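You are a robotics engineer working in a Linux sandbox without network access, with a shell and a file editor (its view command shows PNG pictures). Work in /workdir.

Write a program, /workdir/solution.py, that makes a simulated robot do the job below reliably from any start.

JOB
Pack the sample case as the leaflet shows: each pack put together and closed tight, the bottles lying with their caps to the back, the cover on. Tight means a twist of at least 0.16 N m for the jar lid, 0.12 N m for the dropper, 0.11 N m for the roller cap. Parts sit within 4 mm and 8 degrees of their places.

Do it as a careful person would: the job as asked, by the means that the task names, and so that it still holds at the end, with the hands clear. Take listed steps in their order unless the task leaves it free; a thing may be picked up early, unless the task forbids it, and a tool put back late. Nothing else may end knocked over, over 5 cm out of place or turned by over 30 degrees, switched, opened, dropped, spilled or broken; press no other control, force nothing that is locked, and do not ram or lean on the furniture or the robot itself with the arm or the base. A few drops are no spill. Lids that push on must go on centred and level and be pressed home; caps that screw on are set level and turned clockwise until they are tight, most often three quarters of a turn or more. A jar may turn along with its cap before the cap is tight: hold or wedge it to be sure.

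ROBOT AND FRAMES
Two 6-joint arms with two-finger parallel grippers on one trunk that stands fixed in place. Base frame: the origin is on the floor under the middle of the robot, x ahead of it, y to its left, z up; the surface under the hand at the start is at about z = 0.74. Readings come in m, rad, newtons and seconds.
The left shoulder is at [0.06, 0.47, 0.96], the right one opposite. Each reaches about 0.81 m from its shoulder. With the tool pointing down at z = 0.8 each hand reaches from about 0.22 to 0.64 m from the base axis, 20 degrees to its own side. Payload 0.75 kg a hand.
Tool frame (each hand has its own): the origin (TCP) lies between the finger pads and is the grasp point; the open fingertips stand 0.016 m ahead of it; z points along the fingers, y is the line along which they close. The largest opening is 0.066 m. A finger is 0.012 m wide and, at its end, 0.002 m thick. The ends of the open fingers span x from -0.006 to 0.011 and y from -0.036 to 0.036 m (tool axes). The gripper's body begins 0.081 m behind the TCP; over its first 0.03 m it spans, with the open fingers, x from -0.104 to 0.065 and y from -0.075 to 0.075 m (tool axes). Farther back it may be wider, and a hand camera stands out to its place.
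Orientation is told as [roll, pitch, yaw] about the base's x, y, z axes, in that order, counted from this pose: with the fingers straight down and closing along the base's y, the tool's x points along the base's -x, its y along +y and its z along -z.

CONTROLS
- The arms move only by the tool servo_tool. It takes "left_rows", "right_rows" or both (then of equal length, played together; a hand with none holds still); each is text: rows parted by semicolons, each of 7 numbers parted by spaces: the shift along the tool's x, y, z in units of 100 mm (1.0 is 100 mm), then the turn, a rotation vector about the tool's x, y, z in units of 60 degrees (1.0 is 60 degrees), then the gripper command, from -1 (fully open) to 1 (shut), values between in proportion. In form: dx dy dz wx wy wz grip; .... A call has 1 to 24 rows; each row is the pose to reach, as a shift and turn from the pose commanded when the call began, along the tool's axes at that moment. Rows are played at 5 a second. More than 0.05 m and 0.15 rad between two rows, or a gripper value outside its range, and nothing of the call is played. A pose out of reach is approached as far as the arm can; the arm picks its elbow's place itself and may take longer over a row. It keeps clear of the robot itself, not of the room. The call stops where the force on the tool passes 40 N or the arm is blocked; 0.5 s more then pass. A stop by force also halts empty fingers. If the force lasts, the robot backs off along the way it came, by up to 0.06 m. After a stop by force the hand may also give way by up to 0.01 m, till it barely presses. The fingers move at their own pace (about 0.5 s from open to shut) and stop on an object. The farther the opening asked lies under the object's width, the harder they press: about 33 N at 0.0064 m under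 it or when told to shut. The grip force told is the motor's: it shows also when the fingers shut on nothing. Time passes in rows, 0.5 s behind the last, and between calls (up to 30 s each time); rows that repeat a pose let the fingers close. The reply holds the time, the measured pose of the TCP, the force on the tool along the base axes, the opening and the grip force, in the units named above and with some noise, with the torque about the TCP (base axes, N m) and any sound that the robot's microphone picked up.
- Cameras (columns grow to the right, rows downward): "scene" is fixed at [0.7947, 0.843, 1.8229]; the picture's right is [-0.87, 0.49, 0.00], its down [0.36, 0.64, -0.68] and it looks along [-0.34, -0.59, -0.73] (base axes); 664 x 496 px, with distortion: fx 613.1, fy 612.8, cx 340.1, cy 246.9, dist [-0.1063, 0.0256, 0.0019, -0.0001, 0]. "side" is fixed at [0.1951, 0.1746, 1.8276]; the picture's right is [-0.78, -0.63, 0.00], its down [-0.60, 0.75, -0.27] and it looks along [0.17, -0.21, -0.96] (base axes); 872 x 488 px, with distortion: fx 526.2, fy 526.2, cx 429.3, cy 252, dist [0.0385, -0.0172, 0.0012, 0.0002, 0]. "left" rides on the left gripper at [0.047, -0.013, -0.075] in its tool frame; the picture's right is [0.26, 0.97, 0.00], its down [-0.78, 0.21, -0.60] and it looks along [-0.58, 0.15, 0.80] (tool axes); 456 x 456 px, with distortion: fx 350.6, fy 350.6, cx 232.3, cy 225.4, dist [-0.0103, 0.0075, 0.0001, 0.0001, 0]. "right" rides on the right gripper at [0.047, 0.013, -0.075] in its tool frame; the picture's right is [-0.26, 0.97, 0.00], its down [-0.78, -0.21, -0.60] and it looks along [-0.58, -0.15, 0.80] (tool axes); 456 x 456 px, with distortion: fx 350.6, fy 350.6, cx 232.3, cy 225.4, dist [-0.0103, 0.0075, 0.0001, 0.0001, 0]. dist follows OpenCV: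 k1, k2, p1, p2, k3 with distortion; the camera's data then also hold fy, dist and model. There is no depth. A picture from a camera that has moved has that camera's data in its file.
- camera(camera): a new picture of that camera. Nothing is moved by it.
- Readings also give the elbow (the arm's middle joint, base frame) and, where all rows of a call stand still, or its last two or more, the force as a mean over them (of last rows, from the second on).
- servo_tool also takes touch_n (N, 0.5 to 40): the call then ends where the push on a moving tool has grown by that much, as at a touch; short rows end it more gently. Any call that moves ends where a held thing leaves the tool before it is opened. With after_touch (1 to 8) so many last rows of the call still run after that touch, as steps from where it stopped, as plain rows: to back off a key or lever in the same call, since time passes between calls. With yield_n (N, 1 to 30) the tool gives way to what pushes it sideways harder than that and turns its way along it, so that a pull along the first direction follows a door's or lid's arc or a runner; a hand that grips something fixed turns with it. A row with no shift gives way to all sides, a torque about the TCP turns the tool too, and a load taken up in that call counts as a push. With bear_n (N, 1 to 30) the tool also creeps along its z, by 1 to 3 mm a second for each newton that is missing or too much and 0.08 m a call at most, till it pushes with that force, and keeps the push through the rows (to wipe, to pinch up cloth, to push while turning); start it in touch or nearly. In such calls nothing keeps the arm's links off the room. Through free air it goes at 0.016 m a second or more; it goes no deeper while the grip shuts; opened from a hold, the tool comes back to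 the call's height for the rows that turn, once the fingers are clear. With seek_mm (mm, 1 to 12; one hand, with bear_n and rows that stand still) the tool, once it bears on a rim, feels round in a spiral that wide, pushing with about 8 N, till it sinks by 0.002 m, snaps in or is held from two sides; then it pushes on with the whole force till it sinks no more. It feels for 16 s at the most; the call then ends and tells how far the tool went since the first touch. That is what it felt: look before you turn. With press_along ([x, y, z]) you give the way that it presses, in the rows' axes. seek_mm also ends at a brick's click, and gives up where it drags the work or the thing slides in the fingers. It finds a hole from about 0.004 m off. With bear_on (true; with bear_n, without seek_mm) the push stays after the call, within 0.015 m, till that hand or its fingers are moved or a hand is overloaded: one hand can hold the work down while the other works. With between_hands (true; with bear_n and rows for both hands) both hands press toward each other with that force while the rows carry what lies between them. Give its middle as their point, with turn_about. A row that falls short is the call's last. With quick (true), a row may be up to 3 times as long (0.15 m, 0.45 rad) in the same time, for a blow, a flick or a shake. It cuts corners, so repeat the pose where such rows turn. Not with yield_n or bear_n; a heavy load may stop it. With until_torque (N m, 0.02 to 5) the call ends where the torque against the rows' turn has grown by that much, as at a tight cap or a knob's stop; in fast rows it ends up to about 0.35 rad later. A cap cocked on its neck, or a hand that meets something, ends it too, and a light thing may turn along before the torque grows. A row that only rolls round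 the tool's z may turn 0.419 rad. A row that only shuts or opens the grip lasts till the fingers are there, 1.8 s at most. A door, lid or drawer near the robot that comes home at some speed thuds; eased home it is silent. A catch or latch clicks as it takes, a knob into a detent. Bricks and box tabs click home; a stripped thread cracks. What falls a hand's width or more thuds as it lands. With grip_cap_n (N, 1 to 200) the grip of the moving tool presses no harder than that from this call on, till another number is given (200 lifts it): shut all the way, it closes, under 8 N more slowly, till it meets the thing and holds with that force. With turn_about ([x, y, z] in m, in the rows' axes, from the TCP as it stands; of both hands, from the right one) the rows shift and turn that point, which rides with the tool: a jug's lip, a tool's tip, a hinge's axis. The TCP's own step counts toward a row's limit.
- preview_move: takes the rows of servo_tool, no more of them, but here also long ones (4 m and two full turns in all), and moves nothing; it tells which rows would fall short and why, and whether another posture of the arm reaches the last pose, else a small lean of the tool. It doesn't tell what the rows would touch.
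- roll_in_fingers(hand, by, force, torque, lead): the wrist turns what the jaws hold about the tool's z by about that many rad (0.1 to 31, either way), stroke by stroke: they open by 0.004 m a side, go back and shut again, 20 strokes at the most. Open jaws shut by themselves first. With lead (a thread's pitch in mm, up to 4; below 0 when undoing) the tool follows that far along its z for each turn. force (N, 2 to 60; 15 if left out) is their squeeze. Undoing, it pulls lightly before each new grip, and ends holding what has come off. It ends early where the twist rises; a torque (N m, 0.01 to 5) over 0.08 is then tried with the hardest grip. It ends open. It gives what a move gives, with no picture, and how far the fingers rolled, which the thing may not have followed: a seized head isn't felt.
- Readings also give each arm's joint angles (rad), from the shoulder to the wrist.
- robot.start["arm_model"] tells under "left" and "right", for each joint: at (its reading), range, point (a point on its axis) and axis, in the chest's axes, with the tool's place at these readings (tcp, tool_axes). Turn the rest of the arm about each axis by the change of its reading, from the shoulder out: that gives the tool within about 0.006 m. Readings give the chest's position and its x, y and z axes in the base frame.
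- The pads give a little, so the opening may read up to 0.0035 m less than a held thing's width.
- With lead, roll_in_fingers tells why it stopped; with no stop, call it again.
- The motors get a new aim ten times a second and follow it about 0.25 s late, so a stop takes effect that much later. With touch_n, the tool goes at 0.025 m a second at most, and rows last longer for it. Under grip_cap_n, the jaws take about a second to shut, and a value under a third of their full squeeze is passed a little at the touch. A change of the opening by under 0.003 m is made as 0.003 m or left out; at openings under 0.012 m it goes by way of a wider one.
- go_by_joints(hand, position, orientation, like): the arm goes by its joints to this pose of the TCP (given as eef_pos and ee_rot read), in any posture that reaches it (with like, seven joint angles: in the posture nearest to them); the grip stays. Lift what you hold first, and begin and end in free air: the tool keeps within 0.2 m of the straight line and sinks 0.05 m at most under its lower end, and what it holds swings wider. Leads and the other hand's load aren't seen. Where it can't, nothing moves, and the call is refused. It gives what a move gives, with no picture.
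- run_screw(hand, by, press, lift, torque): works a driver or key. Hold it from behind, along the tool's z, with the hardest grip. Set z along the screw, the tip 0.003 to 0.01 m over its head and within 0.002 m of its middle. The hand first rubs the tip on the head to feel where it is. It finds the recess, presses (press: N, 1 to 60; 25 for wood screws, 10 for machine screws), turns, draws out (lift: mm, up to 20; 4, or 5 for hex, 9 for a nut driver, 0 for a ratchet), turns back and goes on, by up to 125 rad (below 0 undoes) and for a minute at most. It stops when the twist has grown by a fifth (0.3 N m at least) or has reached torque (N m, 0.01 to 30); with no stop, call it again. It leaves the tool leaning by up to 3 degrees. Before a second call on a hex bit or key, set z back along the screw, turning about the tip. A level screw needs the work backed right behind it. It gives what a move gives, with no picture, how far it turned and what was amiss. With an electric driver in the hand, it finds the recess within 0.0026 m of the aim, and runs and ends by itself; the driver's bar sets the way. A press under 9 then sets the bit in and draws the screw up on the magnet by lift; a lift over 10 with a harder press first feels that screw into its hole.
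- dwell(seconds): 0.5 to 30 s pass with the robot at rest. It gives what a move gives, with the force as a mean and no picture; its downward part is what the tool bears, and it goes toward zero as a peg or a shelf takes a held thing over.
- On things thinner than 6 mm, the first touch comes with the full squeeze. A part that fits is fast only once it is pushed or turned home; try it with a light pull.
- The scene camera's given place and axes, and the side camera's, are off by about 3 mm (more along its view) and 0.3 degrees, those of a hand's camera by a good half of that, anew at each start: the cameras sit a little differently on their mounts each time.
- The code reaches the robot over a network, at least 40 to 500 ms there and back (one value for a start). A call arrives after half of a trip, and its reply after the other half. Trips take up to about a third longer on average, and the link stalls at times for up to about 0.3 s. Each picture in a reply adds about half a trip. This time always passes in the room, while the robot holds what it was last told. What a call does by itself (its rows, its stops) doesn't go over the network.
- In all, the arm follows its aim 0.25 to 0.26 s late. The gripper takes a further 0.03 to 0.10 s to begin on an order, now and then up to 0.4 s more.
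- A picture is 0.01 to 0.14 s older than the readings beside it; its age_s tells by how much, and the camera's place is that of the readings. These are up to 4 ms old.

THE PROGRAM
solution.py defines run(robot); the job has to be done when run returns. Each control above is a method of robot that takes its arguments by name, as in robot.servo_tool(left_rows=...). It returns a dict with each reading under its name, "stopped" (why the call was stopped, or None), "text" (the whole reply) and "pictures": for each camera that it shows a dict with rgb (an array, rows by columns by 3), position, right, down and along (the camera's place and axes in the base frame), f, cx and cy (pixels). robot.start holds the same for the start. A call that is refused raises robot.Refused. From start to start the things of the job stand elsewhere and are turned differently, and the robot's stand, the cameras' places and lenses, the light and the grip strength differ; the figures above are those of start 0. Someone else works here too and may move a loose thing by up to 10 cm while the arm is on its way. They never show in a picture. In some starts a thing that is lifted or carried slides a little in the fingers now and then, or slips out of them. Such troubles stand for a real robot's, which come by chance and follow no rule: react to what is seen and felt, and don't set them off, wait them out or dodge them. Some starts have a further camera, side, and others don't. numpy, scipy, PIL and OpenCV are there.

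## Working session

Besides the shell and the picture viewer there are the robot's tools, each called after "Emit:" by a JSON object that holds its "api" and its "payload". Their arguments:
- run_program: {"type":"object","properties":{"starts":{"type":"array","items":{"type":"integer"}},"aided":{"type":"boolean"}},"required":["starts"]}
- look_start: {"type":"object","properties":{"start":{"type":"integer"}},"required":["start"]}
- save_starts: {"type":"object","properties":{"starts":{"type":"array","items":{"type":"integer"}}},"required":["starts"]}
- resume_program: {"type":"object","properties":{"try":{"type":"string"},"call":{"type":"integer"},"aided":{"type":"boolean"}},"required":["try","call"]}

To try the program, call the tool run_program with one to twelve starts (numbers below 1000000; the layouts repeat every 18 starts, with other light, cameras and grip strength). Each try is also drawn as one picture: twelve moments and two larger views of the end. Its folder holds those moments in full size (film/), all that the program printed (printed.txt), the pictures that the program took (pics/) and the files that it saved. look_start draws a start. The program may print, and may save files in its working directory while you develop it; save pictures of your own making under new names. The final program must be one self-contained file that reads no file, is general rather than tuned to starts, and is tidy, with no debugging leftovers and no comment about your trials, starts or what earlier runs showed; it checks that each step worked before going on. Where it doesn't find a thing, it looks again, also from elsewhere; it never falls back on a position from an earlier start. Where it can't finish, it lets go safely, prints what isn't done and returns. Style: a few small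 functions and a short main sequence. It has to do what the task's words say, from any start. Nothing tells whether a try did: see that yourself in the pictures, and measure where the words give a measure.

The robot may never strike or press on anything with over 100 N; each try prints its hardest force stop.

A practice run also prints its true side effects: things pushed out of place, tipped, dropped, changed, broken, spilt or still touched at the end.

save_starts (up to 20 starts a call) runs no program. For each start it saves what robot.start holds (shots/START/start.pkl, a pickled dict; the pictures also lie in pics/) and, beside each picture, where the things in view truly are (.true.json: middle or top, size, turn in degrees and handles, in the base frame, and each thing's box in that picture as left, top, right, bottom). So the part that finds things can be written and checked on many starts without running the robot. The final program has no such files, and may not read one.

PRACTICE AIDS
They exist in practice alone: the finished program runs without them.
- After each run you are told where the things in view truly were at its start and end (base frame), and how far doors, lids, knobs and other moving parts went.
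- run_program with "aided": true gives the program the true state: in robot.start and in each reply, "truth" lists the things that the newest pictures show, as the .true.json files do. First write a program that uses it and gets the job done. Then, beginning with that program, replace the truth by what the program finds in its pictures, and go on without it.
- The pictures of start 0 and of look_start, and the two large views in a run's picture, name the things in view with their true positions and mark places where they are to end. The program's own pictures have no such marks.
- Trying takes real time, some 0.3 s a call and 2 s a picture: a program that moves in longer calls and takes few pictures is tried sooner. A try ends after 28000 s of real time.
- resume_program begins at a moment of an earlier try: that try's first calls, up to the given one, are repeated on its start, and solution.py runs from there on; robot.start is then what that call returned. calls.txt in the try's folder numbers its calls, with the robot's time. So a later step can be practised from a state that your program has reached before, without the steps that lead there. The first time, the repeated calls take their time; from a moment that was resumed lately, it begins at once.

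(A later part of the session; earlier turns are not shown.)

```bash
cd /workdir; ls; wc -l src/*.py; cat solution.py | head -30; ls runs | tail -5
```

```text
__pycache__
bench.py
bheld.py
build.py
cal005.pkl
casefits.pkl
collect1.py
covers.py
crops.py
data.py
devrob.py
devvis.py
dig.py
dims.py
dry.py
dry.txt
dry_a.txt
dry_b.txt
ed.py
exp.py
exp_cap.py
exp_jar.py
exp_whole.py
expbase.py
final.py
fitkin.py
fitpack.py
fuzz.py
fz0.txt
fz1.txt
fzv18.txt
fzv524.txt
harness.py
kin.py
last.sh
lib_dev.py
lk.py
loader.py
logs
looks.py
lv.py
m0.txt
m1.txt
maps
mates.py
mon.sh
off.py
overs.py
p1.py
pics
plot.py
pv.py
rect.py
runs
seg.sh
sfm.py
sh.py
shots
solution.py
src
src_ctx10
src_ctx11
src_ctx12
src_ctx13
src_ctx14
src_ctx15
src_ctx7
src_ctx8
src_ctx9
start0
t1.py
t10.py
t11.py
t12.py
t13.py
t14.py
t15.py
t16.py
t17.py
t18.py
t19.py
t2.py
t20.py
t21.py
t22.py
t23.py
t24.py
t25.py
t26.py
t27.py
t28.py
t29.py
t3.py
t30.py
t31.py
t32.py
t33.py
t34.py
t4.py
t40.py
t5.py
t6.py
t7.py
t8.py
t9.py
tcal.py
tcol.pkl
tcol.py
tcol2.pkl
tcol2.py
tcol3.py
tcol4.py
tcov3.py
tcover.py
tcover2.py
tends.py
tfaint.py
tfam.py
tfind.py
tflip.py
tglow.py
theld.py
tins.py
tl0.txt
tl1.txt
tleaf.py
tleaf2.py
tmaps.py
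tmaps2.py
tmaps3.py
tmaps4.py
tpacks.py
trev.pkl
trev.py
tseat.py
tseat2.py
tseat3.py
tseat4.py
tseat5.py
tseat6.py
tseat7.py
tslant.py
tslant2.py
tspot.py
tspot2.py
tspot3.py
tspot4.py
ttum.py
ttum2.py
ttum3.py
tum.pkl
tway.py
view
which.txt
   154 src/a_geom.py
    83 src/b_kin.py
   139 src/c_vision.py
   171 src/d_arm.py
    88 src/e_things.py
   167 src/f_cell.py
   124 src/g_calib.py
   124 src/h_measure.py
   343 src/i_skills.py
   355 src/j_joints.py
   461 src/k_find.py
   193 src/l_job.py
  2402 total
import sys; sys.path.insert(0,'/workdir')
import harness
def run(robot):
    g=dict(harness.sol.__dict__,H=harness); [exec(compile(open(f'/workdir/{f}.py').read(),f'/workdir/{f}.py','exec'),g) for f in ('expbase','exp')]
    try: g['go'](harness.begin(robot))
    except Exception:
        import traceback; harness.crash()
061_start265
061_start266
061_start267
061_start268
061_start269
```

```bash
cd /workdir; cat src/i_skills.py
```

```text
# ---------------------------------------------------------------- planning grasps

ROUND, SQUARE, FLAT = np.arange(0, 360, 15), np.arange(0, 360, 90), np.array([0, 180])
TOP, SIDE, BOTTOM = (0, 10, 20, 30), (90, 75, 105, 60, 120, 50, 130), (180, 170, 160, 150)
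Grip = namedtuple('Grip', 'pose width bonus')
Way = namedtuple('Way', 'score pose start')
Plan = namedtuple('Plan', 'score arm grip way')


def grips(width, station, leans, back, azimuths=ROUND):
    """Tool poses in a thing's frame, the first lean preferred. Lean is 0 from its top, 90 from its side (degrees);
    the fingertips reach `back` past its axis at the height `station` (mm)."""
    depth = shift(np.array([-3, 0, back - 16.4]) * MM)
    return [Grip(frame(Z * station * MM, heading(azimuth) * np.sin(lean * DEG) - Z * np.cos(lean * DEG),
                       heading(azimuth + side * np.pi / 2)) @ depth, width * MM, -0.05 * rank)
            for rank, lean in enumerate(leans) for azimuth in azimuths * DEG for side in ((1, -1) if lean % 180 else (1,))]


def watchful(options):
    """The grips from which the camera sees past the thing to what is under it; best if it looks a little aslant."""
    slants = [angle(grip.pose[:3, :3] @ (CAMERA[1][:3, 3] * [1, 0, 1] - PADS), Z) / DEG for grip in options]
    return [grip._replace(bonus=grip.bonus - 0.3 * (slant < 15)) for grip, slant in zip(options, slants) if slant < 60]


FITTING = {
    'jar': grips(51.2, 26, TOP, 8),
    'cup': grips(46.8, 27, TOP, 3),
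    'liner': grips(46.6, 7, TOP, 2.5),
    'lid': grips(53.4, 12, TOP, 8),
    'dropper': watchful(grips(23, 11, TOP + (45, 60), 6)),
    'insert': watchful(grips(13.8, 13.5, (60, 70, 50), 4) + grips(13.8, 13.5, TOP, 4)),
    'roller cap': watchful(grips(20, 17, (60, 70, 50), 6) + grips(20, 17, TOP, 8)),
    'perfume cap': watchful(grips(22.6, 17, TOP, 8) + grips(22.6, 17, (60, 70, 50), 6)),
    'dropper bottle': grips(32.2, 38, (120, 110, 100, 130), 4),
    'roller bottle': grips(19.8, 38, (120, 110, 100, 130), 4),
    'perfume bottle': grips(39.6, 40, (120, 110, 100, 130), 2, FLAT),
    'compact': grips(45.2, 14, TOP, 3, SQUARE),
    'cover': grips(23, 66, TOP + (40, 50), 7),
}
FOOT = {
    'jar': grips(51.2, 8, [180], 6),
    'cup': grips(40, 8, BOTTOM, 6),
    'liner': grips(33.5, 3, BOTTOM, 2.5),
    'lid': grips(53.4, 4, BOTTOM, 4),
    'dropper': grips(23, 6, SIDE, 6),
    'insert': grips(10.6, 3, BOTTOM, 3),
    'roller cap': grips(20, 6, BOTTOM, 5),
    'perfume cap': grips(22.6, 6, BOTTOM, 5),
    'dropper bottle': grips(32.2, 8, [180], 6),
    'roller bottle': grips(19.8, 8, [180], 6),
    'perfume bottle': grips(39.6, 8, BOTTOM, 6, FLAT),
    'compact': grips(45.2, 4, BOTTOM, 3, SQUARE),
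    'cover': [],
}
CARRYING = {
    **FITTING,
    'jar': FITTING['jar'] + grips(51.2, 13, SIDE, 6),
    'cup': FITTING['cup'] + grips(40.4, 12, SIDE, 6),
    'lid': FITTING['lid'] + grips(53.4, 8.5, SIDE, 6),
    'dropper': FITTING['dropper'] + grips(23, 8.5, SIDE, 6),
    'insert': grips(13.8, 12, SIDE, 4) + grips(13.8, 13, TOP, 4),
    'roller cap': grips(20, 13.5, SIDE, 6) + grips(20, 17, TOP, 8),
    'perfume cap': grips(22.6, 13.5, SIDE, 6) + grips(22.6, 17, TOP, 8),
    'dropper bottle': grips(32.2, 38, SIDE + (140, 40), 6),
    'roller bottle': grips(19.8, 38, SIDE + (140, 40, 30), 6),
    'perfume bottle': (grips(39.6, 42, SIDE + (140, 40), 5, FLAT) + grips(39.6, 54, TOP, 6, FLAT)
                       + grips(39.6, 18, (130, 140, 150), 5, FLAT)),
    'compact': FITTING['compact'] + grips(45.2, 9, SIDE, 0, SQUARE),
}
SQUEEZE = {'cup': 3 * MM, 'liner': 3 * MM}
LIFTS = {'dropper': 82 * MM, 'cover': 65 * MM}
FREE_AREA = np.array([0.148, 0.42, 0])


def grips_on(cell, thing, table):
    """A thing's grips in one of these tables; once the lid is on, the jar is taken by that."""
    lid = cell['lid']
    if lid.parent is thing and table is not FOOT:
        return [grip._replace(pose=lid.local @ grip.pose) for grip in table['lid']]
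    return table[thing.name]


def spun(pose, azimuths=ROUND):
    return [pose @ turn(Z * azimuth * DEG) for azimuth in azimuths]


def backed(pose, by=45 * MM):
    return pose @ shift(-Z * by)


def raised(pose, by):
    return shift(Z * by) @ pose


def lift(thing):
    return LIFTS.get(thing.name, 40 * MM)


def wide(grip, spare=16 * MM):
    return min(grip.width + spare, WIDEST)


def ease(q):
    """From 1 for a posture far from all limits down to 0."""
    return min(1, *((q - LOWEST) / 0.4), *((HIGHEST - q) / 0.4)) - 0.05 * abs(q[3])


def best_way(cell, arm, poses, exits, opening, but=(), floor=-np.inf):
    """The best way to one of these tool poses, if any scores above floor; 2 is the most, for an easy posture with
    room round it. A straight move must be free to each of exits(pose), and the way starts at the first of them."""
    found = [(ease(q) - 0.3 * (1 + (pose @ arm.mount)[2, 2]), index, q)
             for index, pose in enumerate(poses) if (q := arm.posture(pose)) is not None]
    best, other, nothing = None, cell.other(arm), np.zeros((0, 3))
    ignored = [cell['board'], *but] + [other] * (not cell.pack(other))
    for score, index, q in sorted(found, reverse=True):
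        if score + 1 <= floor:
            break
        lines = [arm.line(q, steps(poses[index], end)) for end in exits(poses[index])]
        if None in lines:
            continue
        balls = arm.balls(q, opening)
        above, aloft = (cell[name].distance(balls[:, :3]) - balls[:, 3] for name in ('board', 'case'))
        room = min(cell.clearance(arm, [q] + sum(lines, []), opening, nothing, ignored),
                   np.minimum(above, aloft)[balls[:, 3] > 8 * MM].min())
        score = min(score, *(ease(line[-1]) + 0.2 for line in lines)) + min(room / (12 * MM), 1)
        if room > 1.5 * MM and score > floor and above.min() > 0.3 * MM:
            floor, best = score, Way(score, poses[index], lines[0][-1])
    return best


def way_down(cell, arm, thing, grip, goals, but=(), floor=-np.inf):
    """The best way to set a thing, held by this grip, at one of the goals; `but` are the things that it goes into."""
    def exits(at):
        return [raised(at, lift(thing)), backed(at, 30 * MM)] + [raised(step @ at, 12 * MM) for step in lead]

    case = cell['case']
    lead = [case.pose @ step @ inv(case.pose) for step in SEATS[thing.name].lead if case in but]
    return best_way(cell, arm, [goal @ grip.pose for goal in goals], exits, wide(grip, 8 * MM), [*cell.on(thing), *but], floor)


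def holds(cell, arms, thing, options, pose, slant=0.2):
    """The plans to take a thing that rests at pose, the best first."""
    def exits(at):
        return [backed(at), raised(at, lift(thing))]

    slant += 0 if thing.shape.round else 0.2
    upright = [grip for grip in options if abs(pose[2, :3] @ grip.pose[:3, 1]) < slant and pose[2, :3] @ grip.pose[:3, 2] < -0.3]
    but = cell.on(thing.base) + [cell['case']] * bool(cell['case'].distance(carry(pose, thing.shape.middle) - Z * 15 * MM) < 0)
    found = [(arm, grip, best_way(cell, arm, [pose @ grip.pose], exits, wide(grip), but)) for arm in arms for grip in upright]
    return sorted((Plan(way.score + grip.bonus, arm, grip, way) for arm, grip, way in found if way), key=lambda plan: -plan.score)


def any_holds(cell, thing, options):
    """The plans for either hand to take a thing from where it is; with the fingers closing aslant if need be."""
    return holds(cell, cell.arms, thing, options, thing.pose) or holds(cell, cell.arms, thing, options, thing.pose, 0.55)


def plan_move(cell, thing, plans, goals, but=(), floor=0.0):
    """The best of these holds for setting the thing at one of the goals, if it scores above floor."""
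    best = None
    for plan in plans:
        down = plan.score > floor and way_down(cell, plan.arm, thing, plan.grip, goals, but, floor - plan.grip.bonus)
        if down:
            floor = min(plan.score, down.score + plan.grip.bonus)
            best = plan._replace(score=floor)
    return best


def stance(shape, tipped):
    """The pose of a shape that rests at the origin, tipped by 0 (standing), 90 (lying) or other degrees."""
    corners = carry(turn(Y * tipped * DEG), shape.corners)
    return shift(-(corners.min(0) + corners.max(0) * [1, 1, 0]) / [2, 2, 1]) @ turn(Y * tipped * DEG)


def rests(thing):
    """How far a thing may be tipped (degrees) when it is set down, the nearest to its present stance first."""
    width, _, height = np.ptp(thing.shape.corners, axis=0)
    options = [90] if thing.name in ('dropper', 'insert') else [0, 180] if width > height else [0, 90]
    return sorted(options, key=lambda tipped: abs(tipped * DEG - angle(thing.pose[:3, 2], Z)))


def alike(thing, pose):
    """The poses in which a thing fills the same room."""
    return spun(pose, ROUND if thing.shape.round and abs(pose[2, 2]) < 0.5 else FLAT)


def free_places(cell, thing, tipped, count=400):
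    """Random poses on the board that leave room round the thing."""
    others = [row for row in cell.obstacles(None, [cell['board'], *cell.on(thing)]) if row[0] is not TABLE]
    skin = np.vstack([carry(inv(thing.pose) @ part.pose, part.shape.skin) for part in cell.on(thing)])
    for yaw in cell.random.uniform(-np.pi, np.pi, count):
        place = turn(Z * yaw) @ stance(thing.shape, tipped)
        low, high = -FREE_AREA - carry(place, skin).min(0), FREE_AREA - carry(place, skin).max(0)
        pose = cell['board'].pose @ shift((low + cell.random.random(3) * (high - low)) * (X + Y)) @ place
        if all(shape.distance(carry(back @ pose, skin)).min() > 18 * MM for shape, _, back in others):
            yield pose


# ---------------------------------------------------------------- taking and setting down

def creep_to(arm, pose, along):
    """Goes the last stretch to pose, making up the lag on the way."""
    arm.move(shift(-along * 8 * MM) @ pose)
    arm.correct()
    arm.move(shift(-along * 3 * MM) @ pose, 0.03)
    arm.correct()
    arm.move(pose, 0.03)


def close_on(arm, thing, grip):
    """Goes in from the side of the grip, shuts the fingers and tells if the thing is between them."""
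    creep_to(arm, thing.pose @ grip.pose, arm.aim[:3, 2])
    arm.grip = grip.width - SQUEEZE.get(thing.name, grip.width)
    arm.play([arm.goal] * 5)
    note('  closed on', thing.name, arm.opening * 1000, arm.lag * 1000)
    return arm.holding and -2.6 * MM < arm.opening - grip.width < 1.1 * MM


def centred(arm, thing):
    """The pose in the hand of a thing that the fingers have drawn to the middle between them."""
    local = inv(arm.pose) @ thing.pose
    return shift(-Y * carry(local, Z * np.clip((PADS - local[:3, 3]) @ local[:3, 2], 0, 0.08))[1]) @ local


def approach(cell, arm, way, opening):
    """Goes to the start of a way and takes a picture from there."""
    cell.park(cell.other(arm))
    arm.grip = opening
    cell.travel(arm, way.start)
    return cell.look(arm)


def grasp(cell, thing, plan):
    note('grasp', thing.name, plan.arm.name, plan.score, plan.way.start)
    base, view = thing.base, approach(cell, plan.arm, plan.way, wide(plan.grip))
    confirm(base, *adjust(cell, [view], resting(cell, base)))
    H.check(cell, base)
    if not close_on(plan.arm, thing, plan.grip):
        base.lose()
        raise Trouble(f'missed the {thing.name}')


def lift_off(cell, arm, thing):
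    thing.parent, thing.local = arm, centred(arm, thing)
    arm.move(raised(arm.aim, lift(thing)))
    measure_held(cell, cell.look(arm), thing)


def lower(arm, pose):
    """Goes down to pose in short steps, or till something holds the hand up; gives how far above pose it is."""
    lags = []  # dev
    for step in steps(arm.aim, pose, 4 * MM):
        lags.append(arm.lag[2] * 1000)  # dev
        if arm.lag[2] < -4.5 * MM:
            break
        arm.move(step, 0.011)
    note('    lowered', np.array(lags).round(1), arm.lag * 1000, 'tips', ((arm.balls(arm.q) @ [0, 0, 1, -1]).min() - BOARD_TOP) * 1000, 'over', (arm.pose[2, 3] - pose[2, 3]) * 1000)
    return arm.pose[2, 3] - pose[2, 3]


def present_grip(thing):
    return Grip(inv(thing.local), thing.root.opening, 0)


def carry_over(cell, thing, goals, but=()):
    """Brings a held thing above the goal that suits the arm best; gives that goal and a picture from there."""
    arm = thing.root
    way = way_down(cell, arm, thing, present_grip(thing), goals, but)
    if not way:
        raise Trouble(f'found no way to set the {thing.name} down')
    cell.travel(arm, way.start)
    goal, view = way.pose @ thing.local, cell.look(arm)
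    measure_held(cell, view, thing)
    return goal, view


def set_down(cell, thing, goals):
    arm, (goal, _) = thing.root, carry_over(cell, thing, goals)
    arm.move(raised(goal @ inv(thing.local), 6 * MM))
    arm.settle()
    lower(arm, raised(goal @ inv(thing.local), -1.5 * MM))
    let_go(arm, thing, goal)


def let_go(arm, thing, pose, parent=None, rise=0.0):
    arm.move(raised(arm.aim, rise - arm.lag[2]))
    thing.put(pose, parent)
    release(arm, 30 * MM)


def release(arm, back=45 * MM):
    arm.set_grip(arm.opening + 8 * MM)
    arm.move(backed(arm.aim, back))


def put_aside(cell, thing):
    """Sets a held thing down at a free place, if need be from a little above it; tells if there was a way."""
    for drop, tipped in itertools.product((0, 3 * MM, 6 * MM), rests(thing)):
        goals = [raised(goal, drop) for pose in free_places(cell, thing, tipped, 150) for goal in alike(thing, pose)]
        if way_down(cell, thing.root, thing, present_grip(thing), goals):
            set_down(cell, thing, goals)
            thing.put(raised(thing.pose, -drop))
            return True
    return False


def put_ready(cell, thing, rate):
    """Sets a held thing down at a free place that rates well; tells if there was one."""
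    for pose in (pose for tipped in rests(thing) if tipped < 180 for pose in free_places(cell, thing, tipped)):
        if way_down(cell, thing.root, thing, present_grip(thing), alike(thing, pose), floor=0.5) and rate(pose) > 0.9:
            set_down(cell, thing, alike(thing, pose))
            return True
    return False


def relocate(cell, thing, tipped, rate, floor):
    """Sets a thing down at a free place, if one rates above floor and an arm can take it there; with a low floor, by any grip."""
    empty_hands(cell)
    plans, best = any_holds(cell, thing, grips_on(cell, thing, CARRYING)), None
    if floor <= 0.3:
        plans = [plan._replace(score=plan.score + max(0, 1.2 - plans[0].score)) for plan in plans]
    for pose in free_places(cell, thing, tipped):
        if floor > min(1.6, plans[0].score - 0.1 if plans else 0):
            break
        plan = plan_move(cell, thing, plans, alike(thing, pose), floor=floor)
        score = plan and min(plan.score, rate(pose))
        if plan and score > floor:
            best, floor = (plan, pose), score + 0.05
    note('relocate', thing.name, floor, best and best[1][:3, 3])
    if best:
        grasp(cell, thing, best[0])
        lift_off(cell, best[0].arm, thing)
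        set_down(cell, thing, alike(thing, best[1]))
    return bool(best)


def make_room(cell, thing):
    """Moves the nearest loose part away from a thing that is hemmed in."""
    parts = [part for part in cell.loose() if part is not thing and part.name in CARRYING and part.distance(thing.middle) < 0.08]
    return any(relocate(cell, part, rests(part)[0], lambda pose: 1.7 * (norm(pose[:3, 3] - thing.middle) > 0.14), 0.3)
               for part in sorted(parts, key=lambda part: part.distance(thing.middle)))
```

```bash
cd /workdir; python3 build.py; cp final.py solution.py; cat src/l_job.py
```

```text
used once: ['__getitem__']
2367 lines; over 130: 0 longest 130


# ---------------------------------------------------------------- the job

SEARCH_ORDER = ['hanger', 'cup', 'compact', 'dropper bottle', 'roller bottle', 'perfume bottle', 'liner', 'lid', 'roller cap',
                'cover', 'insert', 'perfume cap', 'jar']
TWIST = {'lid': 0.16, 'dropper': 0.12, 'roller cap': 0.11}
PRESS = {'insert': (16, 10.5 * MM), 'perfume cap': (27, 8 * MM)}
HOME = {'lid': 22.5, 'dropper': 62, 'roller cap': 52, 'insert': 55, 'perfume cap': 60.5}


def stand_ready(cell, bottle, enough=0.1):
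    """Stands a bottle where the right hand can work on its neck, from above and from the side."""
    def rate(pose):
        ways = [way_on_top(cell, cell.right, bottle, pose, height, 44 * MM) for height in (65, 125)]
        ways.append(best_way(cell, cell.right, [pose @ grip.pose for grip in grips(0, 70, [60], 6, ROUND[::2])],
                             lambda at: [raised(at, 40 * MM), backed(at)], 30 * MM, cell.on(bottle)))
        return min(way.score if way else 0 for way in ways)

    def handy(pose):
        return 1.7 - 5 * norm(pose[:2, 3] - [0.42, -0.25])

    for _ in range(3):
        upright = angle(bottle.pose[:3, 2], Z) < 3 * DEG and bottle.pose[2, 3] < BOARD_TOP + 5 * MM
        score = rate(bottle.pose) if upright else 0
        note('stand_ready', bottle.name, score)
        if score > enough or relocate(cell, bottle, 0, rate, score + 0.3) or score > 0.4:
            return
        if not relocate(cell, bottle, 90, handy, 0.3) and not make_room(cell, bottle):
            break
    raise Trouble(f'found no place to stand the {bottle.name}')


def fetch(cell, arms, thing, goals, but):
    """Gets a thing into a hand so that it can be set at one of the goals; shifts it or its neighbours if need be."""
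    def plan_from(pose):
        return plan_move(cell, thing, holds(cell, arms, thing, grips_on(cell, thing, FITTING), pose), goals, but)

    def score_from(pose):
        return getattr(plan_from(pose), 'score', 0)

    def take():
        for tipped in [tipped for tipped in rests(thing) if tipped < 180 and thing.parent is None]:
            if (score := score_from(thing.pose)) < 0.7:
                relocate(cell, thing, tipped, score_from, score + 0.3)
        direct, any_grip = plan_from(thing.pose), grips_on(cell, thing, CARRYING) + FOOT[thing.name]
        for plan in [direct] if direct else any_holds(cell, thing, any_grip)[:1]:
            grasp(cell, thing, plan)
            lift_off(cell, plan.arm, thing)
        return thing.root in cell.arms or make_room(cell, thing)

    for _ in range(8):
        held = thing.root in cell.arms
        if held and way_down(cell, thing.root, thing, present_grip(thing), goals, but):
            return
        if not (regrip(cell, thing, goals, but, score_from) if held else take()):
            break
    raise Trouble(f'found no way to take the {thing.name} to its seat')


def put_in(cell, thing):
    seat = SEATS[thing.name]
    base = cell[seat.base]
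    empty_hands(cell, but=thing)
    if thing.root not in cell.arms:
        review(cell, thing, base)
    if 'bottle' in base.name:
        stand_ready(cell, base, 1.1)
    fetch(cell, [cell.right] if 'bottle' in base.name else cell.arms, thing, seats(cell, seat), cell.on(base.root))
    mate(cell, thing, seat)


def press_home(cell, thing):
    empty_hands(cell)
    stand_ready(cell, thing.parent)
    press_in(cell, cell.right, thing, *PRESS[thing.name])
    thing.local, thing.tight = shift(Z * HOME[thing.name] * MM), True


def screw_tight(cell, cap):
    pack = cap.parent
    arm = cell.left if pack.name == 'jar' else cell.right
    empty_hands(cell)
    if pack.name != 'jar':
        stand_ready(cell, pack)
    run_down(cell, arm, cap)
    local = tighten(cell, cap, TWIST[cap.name])
    cap.local, cap.tight = shift(Z * HOME[cap.name] * MM), True
    if pack.name != 'jar':
        pack.parent, pack.local = cell.other(arm), local
    release(cell.other(pack.root))


JOB = [
    (put_in, 'jar'), (put_in, 'cup'), (put_in, 'liner'), (put_in, 'lid'), (screw_tight, 'lid'),
    (put_in, 'dropper'), (screw_tight, 'dropper'), (put_in, 'dropper bottle'),
    (put_in, 'insert'), (press_home, 'insert'), (put_in, 'roller cap'), (screw_tight, 'roller cap'), (put_in, 'roller bottle'),
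    (put_in, 'perfume cap'), (press_home, 'perfume cap'), (put_in, 'perfume bottle'),
    (put_in, 'compact'), (put_in, 'cover'),
]


def steps_left(cell):
    return [(action, name) for action, name in JOB
            if not (cell[name].parent is cell[SEATS[name].base] if action is put_in else cell[name].tight)]


def back_off(cell, trouble):
    """Reports the trouble, opens the empty hands and takes both hands clear of what they may touch."""
    note('TROUBLE', trouble)
    print(f'Setback: {trouble}.')
    for arm in sorted(cell.arms, key=lambda arm: bool(cell.held(arm))):
        arm.push = np.zeros(3)
        with suppress(Trouble):
            if thing := cell.held(arm):
                if arm.pose[2, 3] < BOARD_TOP + 0.14:
                    arm.move(raised(arm.aim, lift(thing)), 0.05)
            elif arm.holding or arm.pose[2, 3] < BOARD_TOP + 0.12 or cell.clearance(arm, [arm.q]) < 10 * MM:
                release(arm)
        with suppress(Trouble):
            arm.anchor()


def persist(cell, action, *arguments):
    for _ in range(2):
        try:
            return action(cell, *arguments)
        except (Trouble, ValueError) as trouble:
            back_off(cell, trouble)
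    return action(cell, *arguments)


def get_ready(cell):
    """Finds the case, calibrates the arms on it and finds the parts."""
    with cell.wary(0.112):
        for arm in cell.arms:
            arm.anchor()
        persist(cell, find_case)
        views = persist(cell, calibrate, cell.left) + persist(cell, calibrate, cell.right) + persist(cell, survey)
    for arm in cell.arms:
        balance(cell, arm, [view for view in views if view.arm is arm])
    H.save(cell, 'surveyed')
    cell['dropper'].parent, cell['dropper'].local = cell['hanger'], HANGING
    for name in SEARCH_ORDER:
        persist(cell, find, cell[name], views, 2.5, 5)
    persist(cell, orient_caps, cell.known())


def check_packs(cell):
    """Takes the cover out of the way, if it can, and makes sure that it has not shifted a pack."""
    cover, case = cell['cover'], cell['case']
    if (put_aside(cell, cover) if cover.root in cell.arms
            else case.distance(cover.middle) > 0.07 or relocate(cell, cover, 0, lambda pose: 1.7, 0.3)):
        for pack in [thing for thing in cell.known() if thing.parent is case]:
            check_seat(cell, None, pack, SEATS[pack.name])


def work(cell):
    """Does the steps in their order; after trouble it finds what has gone astray and goes on from how things stand."""
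    failures = Counter()
    while left := steps_left(cell):
        action, name = step = left[0]
        try:
            for thing in cell.things.values():
                if thing.local is None:
                    search(cell, thing)
            if steps_left(cell)[:1] == [step]:
                H.save(cell, f'{action.__name__}_{name}'.replace(' ', '_'))
                if failures[step] % 3 == 2:
                    empty_hands(cell)
                if failures[step] and name == 'cover':
                    check_packs(cell)
                action(cell, cell[name])
        except (Trouble, ValueError) as trouble:
            failures[step] += 1
            back_off(cell, trouble)
            if failures[step] > 10:
                raise


def run(robot):
    cell = Cell(robot)
    try:
        get_ready(cell)
        work(cell)
    except Exception as trouble:
        H.crash()
        print(f'Stopped: {trouble}. Not done:', ', '.join(f'{action.__name__} ({name})' for action, name in steps_left(cell)))
        with suppress(Trouble):
            empty_hands(cell)
    for arm in cell.arms:
        with suppress(Trouble):
            cell.park(arm)
```

```bash
cd /workdir; cat src/j_joints.py
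```

```text
# ---------------------------------------------------------------- putting things together

Seat = namedtuple('Seat', 'base poses entry play lead doubt rub', defaults=[(), 0, 0])


def on_axis(base, foot, entry, play):
    """A round seat: the height of the thing's foot in it, how much higher the thing is clear of it,
    and under what height it counts as being in (mm)."""
    return Seat(base, spun(shift(Z * foot * MM)), entry * MM, play * MM, rub=2.5 * MM if base == 'jar' else 1.8 * MM)


def laid(y, foot, axis, turns, entry, play, dip):
    """The pocket of a pack. With a dip (degrees), the cap goes in first and is slid up to the pocket's end."""
    middle = np.array([0, y, axis]) * MM
    lead = [shift(middle + np.array([x, 0, 8.5]) * MM) @ turn(Y * dip * DEG) @ shift(-middle) for x in (-3.5, 3) if dip]
    return Seat('case', spun(shift(middle + X * foot * MM) @ turn(Y * np.pi / 2), turns), entry * MM, play * MM, lead)


SEATS = {
    'jar': Seat('case', spun(shift(np.array([34, 84, 12]) * MM)), 14 * MM, 7 * MM),
    'cup': on_axis('jar', 5, 27, 15),
    'liner': on_axis('jar', 27, 6, 10),
    'lid': on_axis('jar', 27.5, 8, 4.5),
    'dropper': on_axis('dropper bottle', 65, 66, 9),
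    'insert': on_axis('roller bottle', 56, 7, 8)._replace(doubt=3.5 * MM),
    'roller cap': on_axis('roller bottle', 56.5, 19, 6.5),
    'perfume cap': on_axis('perfume bottle', 62, 20, 6),
    'dropper bottle': laid(18, -51, 29, ROUND, 14, 11.5, 0),
    'roller bottle': laid(-29, -37.7, 27, ROUND, 10, 8.5, 9),
    'perfume bottle': laid(-83, -43, 26, FLAT, 13, 8.5, 9),
    'compact': Seat('case', spun(shift(np.array([-38, 84, 17]) * MM), SQUARE), 9 * MM, 5.5 * MM),
    'cover': Seat('case', spun(shift(Z * 6 * MM) @ turn(Z * np.pi / 2), FLAT), 22 * MM, 10 * MM),
}
HANGER = on_axis('hanger', 64.5, 52, 9)
END_FOR_END = shift(Z * 27 * MM) @ turn(X * np.pi)
SIDESTEPS = (0, 0), (1, 0), (-1, 0), (0, 1), (0, -1), (2, 0), (-2, 0), (1, 1), (-1, -1), (1, -1), (-1, 1)


def seats(cell, seat):
    return [cell[seat.base].pose @ pose for pose in seat.poses]


def measure_cover(cell, views, cover, case):
    """Measures the held cover against the case; it may have turned round its knob, tipped and slid."""
    confirm(case, *adjust(cell, views, resting(cell, case, 2, 1), wobble=1))
    for view in views:
        align(cell, view, case)
    start, tries = cover.local, []
    for slide in (1.5, 9):
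        cover.local = start
        for along, turns in ((slide, [0.5, 0.5, 4]), (1.5, [0.5, 3, 0.5]), (1.5, [0.5, 0.5, 2])):
            axes = frame(carry(cover.root.pose, PADS), cover.pose[:3, 2], cover.root.pose[:3, 1])
            match, = adjust(cell, views, Freedom(cell, cover, [along, 1.5, 1.5], turns, axes))
        tries.append(Guess(match.share - slide / 500, cover.local))
    best = best_guess(tries)
    cover.local = best.pose if best.evidence > 0.24 else start
    if best.evidence <= 0.24:
        raise Trouble('could not see how the cover hangs in the hand')


def watch(cell, view, thing, case):
    """Measures a held thing and the case under it, from two sides, with the other hand's camera."""
    other = cell.other(thing.root)
    views = look_twice(cell, thing.middle - Z * 30 * MM, (0.25, 0.3) + thing.shape.radius * np.array([0.55, 0.7]),
                       lambda towards_eye: -towards_eye[2], [other])
    cell.park(other)
    if thing.name == 'cover' and views:
        measure_cover(cell, views, thing, case)
    else:
        for search in (True, False) if views else ():
            freedom = Freedom(cell, thing, [1.5] * 3, [0.55, 3, 0.55], thing.root.pose @ shift(PADS))
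            confirm(case, adjust(cell, views, freedom, resting(cell, case, 2, 1), wobble=1, search=search)[1])
        for search in (not views, False):
            adjust(cell, [view] + views, in_hand(cell, thing), resting(cell, case, 2, 1), wobble=2, search=search)
    [H.show(cell, view, cell.on(thing) + [case], f'mate_{thing.name}{k}', 1, 228) for k, view in enumerate([view] + views)]


def peer(cell, view, thing, base, close):
    """Measures a held thing and what stands under it, from where the hand is and again from the pose `close` on the base."""
    arm = thing.root
    confirm(base.root, *adjust(cell, [view], resting(cell, base.root)))
    arm.move(base.pose @ close @ inv(thing.local))
    arm.settle()
    views, held = [view, cell.look(arm)], thing.local
    measure_held(cell, views[1], thing)
    if norm(small_step(held, thing.local) / np.repeat([1.5 * MM, 3 * DEG], 3)) > 1:
        del views[0]
    adjust(cell, views, in_hand(cell, thing, 0.7), resting(cell, base.root, 1, 1.2 if len(views) > 1 else 0.1))
    H.show(cell, views[-1], [thing, base], 'mate_' + thing.name, 1, 228)


def line_up(cell, thing, seat):
    """Brings a held thing over its seat and measures both; gives the pose that it is to have in the seat's base."""
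    base = cell[seat.base]
    goal, view = carry_over(cell, thing, seats(cell, seat), cell.on(base.root))
    local = inv(base.pose) @ goal
    if base.name == 'case':
        watch(cell, view, thing, base)
    else:
        peer(cell, view, thing, base, raised(local, seat.entry + 5 * MM))
    H.check(cell, thing, base)
    return local


def mate(cell, thing, seat):
    """Lowers a held thing into a seat and lets go. Where it lands on the rim, it rubs round or tries a little to the side;
    where its height leaves doubt, it feels for the rim to compare. A cap that goes on nowhere at all is upside down."""
    def feel(along, across, rub=seat.rub):
        aside = [shift((along * ahead + across * np.cross(Z, ahead)) * 1.5 * MM) @ pose for pose in path]
        clear = min(seat.entry + MM, arm.pose[2, 3] - path[-1][2, 3]) + spare
        if gaps:
            arm.move(raised(arm.aim, path[-1][2, 3] + clear - arm.aim[2, 3]), 0.04)
        arm.move(raised(aside[0], clear), 0.03)
        arm.settle(free=Z)
        gaps.append([lower(arm, pose) for pose in aside][-1])
        if rub and gaps[-1] > seat.play - seat.doubt:
            arm.follow([shift(step) @ arm.aim for step in ring(rub, 0, count=12)] + [arm.aim])
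            gaps[-1] = lower(arm, aside[-1])
        return gaps[-1]

    arm, base, gaps = thing.root, cell[seat.base], []
    spare = max(3 * MM, thing.shape.radius / 13) + 1.5 * seat.doubt
    height, cell.heard = base.root.pose[2, 3], ''
    local = line_up(cell, thing, seat)
    path = [base.pose @ step @ local @ inv(thing.local) for step in (*seat.lead, shift(-Z * MM))]
    base.root.local[2, 3] = height
    ahead = unit((path[-1] @ arm.mount)[:3, 2] * [1, 1, 0])
    for count, (along, across) in enumerate(SIDESTEPS):
        gap = feel(along, across) - 0.15 * MM * count
        if gap < seat.play - seat.doubt or gap < seat.play and feel(along, across + 2.7, 0) - feel(along, across) > 3.5 * MM:
            if 'bottle' in base.name:
                confirm(base, *adjust(cell, [cell.look(arm)], resting(cell, base)))
            let_go(arm, thing, base.pose @ local, base, 1.5 * MM * ('bottle' in thing.name) - 2 * MM * ('bottle' in base.name))
            return check_seat(cell, arm, thing, seat)
    if thing.name.endswith(' cap') and min(gaps) > seat.entry - MM:
        thing.local = thing.local @ END_FOR_END
    raise Trouble(f'the {thing.name} did not go into its seat')


def shows_seated(cell, view, thing):
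    if thing.root.name != 'case':
        adjust(cell, [view], resting(cell, thing.root, 4))
    local, middle = thing.local, thing.middle
    match, = adjust(cell, [view], Freedom(cell, thing, [1.5] * 3, [0.3] * 3, shift(middle)))
    off, thing.local = norm(thing.middle - middle), local
    H.show(cell, view, [thing], 'seated_' + thing.name, 1, 228)
    return match.share > 0.25 and off < 4.5 * MM and own_colour(cell, [view], thing, thing.parent) > 0.4


def check_seat(cell, arm, thing, seat):
    """Makes sure that a thing sits in its seat: from two sides if that is in the case or if there is doubt."""
    if seat.base == 'case' or not shows_seated(cell, cell.look(arm), thing):
        thing.lose()
        guess = guess_seated(cell, thing, seat)
        if guess.evidence > CERTAIN:
            thing.put(guess.pose, guess.parent)
    H.check(cell, thing)
    if thing.parent is not cell[seat.base]:
        raise Trouble(f'the {thing.name} does not seem to be in its seat')


def empty_hands(cell, but=None):
    """Sets down whatever the hands hold."""
    for arm in cell.arms:
        if (thing := cell.held(arm)) in (None, but) or put_aside(cell, thing):
            continue
        if thing.name == 'dropper' and cell['hanger'].known:
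            mate(cell, thing, HANGER)
        elif not (hand_over(cell, thing, grips_on(cell, thing, CARRYING)) and put_aside(cell, thing)):
            raise Trouble(f'found no place for the {thing.name}')


def way_on_top(cell, arm, thing, pose, height, opening):
    """The best way to bring the fingertips, straight down, to this height (mm) over a thing standing at pose."""
    return best_way(cell, arm, [pose @ grip.pose for grip in grips(0, height, [0], 0)], lambda at: [backed(at)], opening,
                    cell.on(thing.base))


def press_in(cell, arm, thing, height, opening):
    """Presses a push fit with the fingertips, harder and harder till it snaps in."""
    base = thing.parent
    way = way_on_top(cell, arm, thing, thing.pose, height, opening)
    if not way:
        raise Trouble(f'found no way to press on the {thing.name}')
    local = inv(thing.pose) @ way.pose
    view = approach(cell, arm, way, 30 * MM)
    confirm(base, *adjust(cell, [view], resting(cell, base)))
    arm.set_grip(opening)
    creep_to(arm, raised(thing.pose @ local, 3 * MM), -Z)
    lower(arm, raised(thing.pose @ local, -4 * MM))
    for force in range(4, 44, 3):
        if 'snap' in cell.heard or arm.force[2] > 33 or arm.pose[2, 3] < (thing.pose @ local)[2, 3] - 6 * MM:
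            break
        arm.press(-Z * force)
        note('    press', force, arm.force, (inv(base.pose) @ arm.pose)[:3, 3] * 1000, cell.heard)
    arm.press(np.zeros(3))
    arm.move(backed(arm.aim))
    if 'snap' not in cell.heard:
        thing.lose()
        raise Trouble(f'the {thing.name} did not snap in')


def turned_about(axis, by, tool):
    """The tool's pose after a turn, clockwise as the tool sees it, about the z of the pose `axis`."""
    return axis @ turn(Z * np.sign(tool[:3, 2] @ axis[:3, 2]) * by) @ inv(axis) @ tool


def turning(tool, axis, by):
    return [turned_about(axis, share, tool) for share in np.arange(0.14, by, 0.14)]


def stroke(cell, arm, pose, cap):
    """As much of a turn of the cap as the arm can make from this pose and still lift the pack afterwards."""
    poses, q, most = turning(pose, cap.pose, 5.8), arm.posture(pose), 0
    for count, step in enumerate(poses):
        path = arm.line(q, [step])
        if not path or ease(path[0]) < 0.1 or count % 3 == 0 and cell.clearance(arm, path, but=cell.on(cap.root)) < 5 * MM:
            break
        q = path[0]
        if arm.line(q, steps(step, raised(step, lift(cap.parent) + 5 * MM))):
            most = count + 1
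    return poses[:most]


def run_down(cell, arm, cap):
    """Starts a cap on its thread, as far as one stroke goes, and lifts the pack by it."""
    plans = holds(cell, [arm], cap, [grip for grip in FITTING[cap.name] if grip.pose[2, 2] < -0.8], cap.pose)
    if not plans:
        raise Trouble(f'found no way to turn the {cap.name}')
    plan = max(plans, key=lambda plan: len(stroke(cell, arm, plan.way.pose, cap)) / 10 + plan.score)
    grasp(cell, cap, plan)
    poses = stroke(cell, arm, arm.aim, cap)
    arm.press(-Z * 7)
    z0 = arm.pose[2, 3]  # dev
    arm.follow(poses)
    note('  stroke', len(poses) * 8, (arm.pose[2, 3] - z0) * 1000, arm.torque[2])
    arm.press(np.zeros(3))
    lift_off(cell, arm, cap.parent)


# ---------------------------------------------------------------- work with both hands

@contextmanager
def imagined(arm, q):
    real, arm.q = arm.q, q
    try:
        yield
    finally:
        arm.q = real


def meeting(cell, thing, options, rolling):
    """A posture for the hand that carries a thing, and a plan for the other hand to take hold of it in the air."""
    giver, best, floor = thing.root, None, 0.0
    for count in range(8000):
        middle = cell['board'].pose[:3, 3] + cell.random.uniform([-0.13, -0.1, 0.14], [0, 0.1, 0.3])
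        pose = shift(middle) @ turn(Rotation.random(rng=cell.random).as_rotvec()) @ shift(-thing.shape.middle)
        q = giver.posture(pose @ inv(thing.local), 0.3)
        if floor > 1.7 - count / 5000:
            break
        if q is None or pose[2, 2] < 0.1 or giver.line(q, steps(giver.tool(q), backed(giver.tool(q)))) is None:
            continue
        with imagined(giver, q):
            for grip in options:
                if plan := plan_hold(cell, thing, grip, rolling, floor):
                    best, floor = (q, plan), plan.score
    note('meeting', count, floor, best and best[0], best and best[1].way.start)
    return best


def plan_hold(cell, thing, grip, rolling, floor):
    """A plan for the free hand to take this grip on a carried thing, with room for a whole stroke if it is to roll."""
    giver, pose, nothing = thing.root, thing.pose @ grip.pose, np.zeros((0, 3))
    taker = cell.other(giver)
    q = taker.posture(pose)
    if q is None or rolling and not -2.9 < q[5] < -2.6:
        return None
    way = best_way(cell, taker, [pose], lambda at: [backed(at)], wide(grip), cell.on(thing), floor - grip.bonus - 0.5 * rolling)
    sweep = way and taker.line(q, turning(pose, thing.pose, 5.6) if rolling else [pose])
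    if not sweep or cell.clearance(taker, sweep[::3], wide(grip), nothing, cell.on(thing)) < 4 * MM:
        return None
    with imagined(taker, q):
        leaving = giver.line(giver.q, steps(giver.pose, backed(giver.pose)))
        if cell.clearance(giver, [giver.q] + leaving, giver.opening + 8 * MM, nothing) > 2 * MM:
            return Plan(way.score + grip.bonus + 0.5 * rolling, taker, grip, way)


def hold_too(cell, thing, plan):
    """The free hand takes hold of what the other one carries; gives the thing's pose in that hand, or None if it misses."""
    view, local, seen = approach(cell, plan.arm, plan.way, wide(plan.grip)), thing.local, Thing(thing.name, thing.shape)
    adjust(cell, [view], in_other_hand(cell, thing))
    H.show(cell, view, cell.on(thing), 'hold_' + thing.name, 1, 228)
    seen.local, thing.local = thing.pose, local
    return centred(plan.arm, seen) if close_on(plan.arm, seen, plan.grip) else None


def hand_over(cell, thing, options):
    """Passes a thing to the other hand, if that can take one of these grips."""
    options = [grip for grip in options if angle(grip.pose[:3, 2], thing.local[2, :3]) > 65 * DEG]
    giver, (q, plan) = thing.root, options and meeting(cell, thing, options, False) or (None, None)
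    if plan:
        cell.travel(giver, q)
        measure_held(cell, cell.look(giver), thing)
        if (local := hold_too(cell, thing, plan)) is None:
            raise Trouble(f'missed the {thing.name} in the other hand')
        thing.parent, thing.local = plan.arm, local
        release(giver)
        measure_held(cell, cell.look(plan.arm), thing)
    return bool(plan)


def regrip(cell, thing, goals, but, rate):
    """Brings a badly held thing a step nearer to the goals: into the other hand, or down at a place that rates well."""
    taker = cell.other(thing.root)
    fitting = [grip for grip in grips_on(cell, thing, FITTING)
               if way_down(cell, taker, thing, grip, goals, [*but, thing.root], 0.7)]
    return (hand_over(cell, thing, fitting) or put_ready(cell, thing, rate)
            or hand_over(cell, thing, FOOT[thing.name]) or hand_over(cell, thing, grips_on(cell, thing, CARRYING)))


def twist_tight(arm, giver, axis, twist):
    """Turns in short steps till the two wrists feel clearly more than this twist, or slip at a little more."""
    felt, turned, start, tight = [0.0] * 6, 0.0, arm.aim, False
    while not tight and turned < 5.6:
        turned += 0.06 if felt[-1] > twist + 0.03 else 0.14
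        path = arm.line(arm.goal, [turned_about(axis, turned, start)])
        if not path or path[0][5] > 2.8:
            break
        arm.play(path)
        felt.append((giver.torque - arm.torque) @ arm.pose[:3, 2] / 2)
        tight = np.mean(felt[-2:]) > twist + 0.12 or np.mean(felt[-6:]) > twist + 0.02 and min(felt[-6:]) > 0.7 * twist
    note('  felt', np.array(felt[6:]), giver.opening * 1000, arm.opening * 1000)
    return tight


def tighten(cell, cap, twist):
    """One hand holds the cap while the other turns the foot of the pack; gives the pack's pose in that one."""
    pack, giver = cap.parent, cap.root
    q, plan = meeting(cell, pack, FOOT[pack.name], True) or (None, None)
    if not plan:
        raise Trouble(f'found no way to hold the {pack.name} in both hands')
    cell.travel(giver, q)
    measure_held(cell, cell.look(giver), pack)
    for _ in range(4):
        if (local := hold_too(cell, pack, plan)) is None:
            if not plan.arm.holding:
                cap.put(cap.pose, giver)
                pack.lose()
            raise Trouble(f'missed the {pack.name} under its cap')
        if twist_tight(plan.arm, giver, plan.arm.aim @ local, twist):
            return local
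        release(plan.arm)
    raise Trouble(f'the {cap.name} did not get tight')
```

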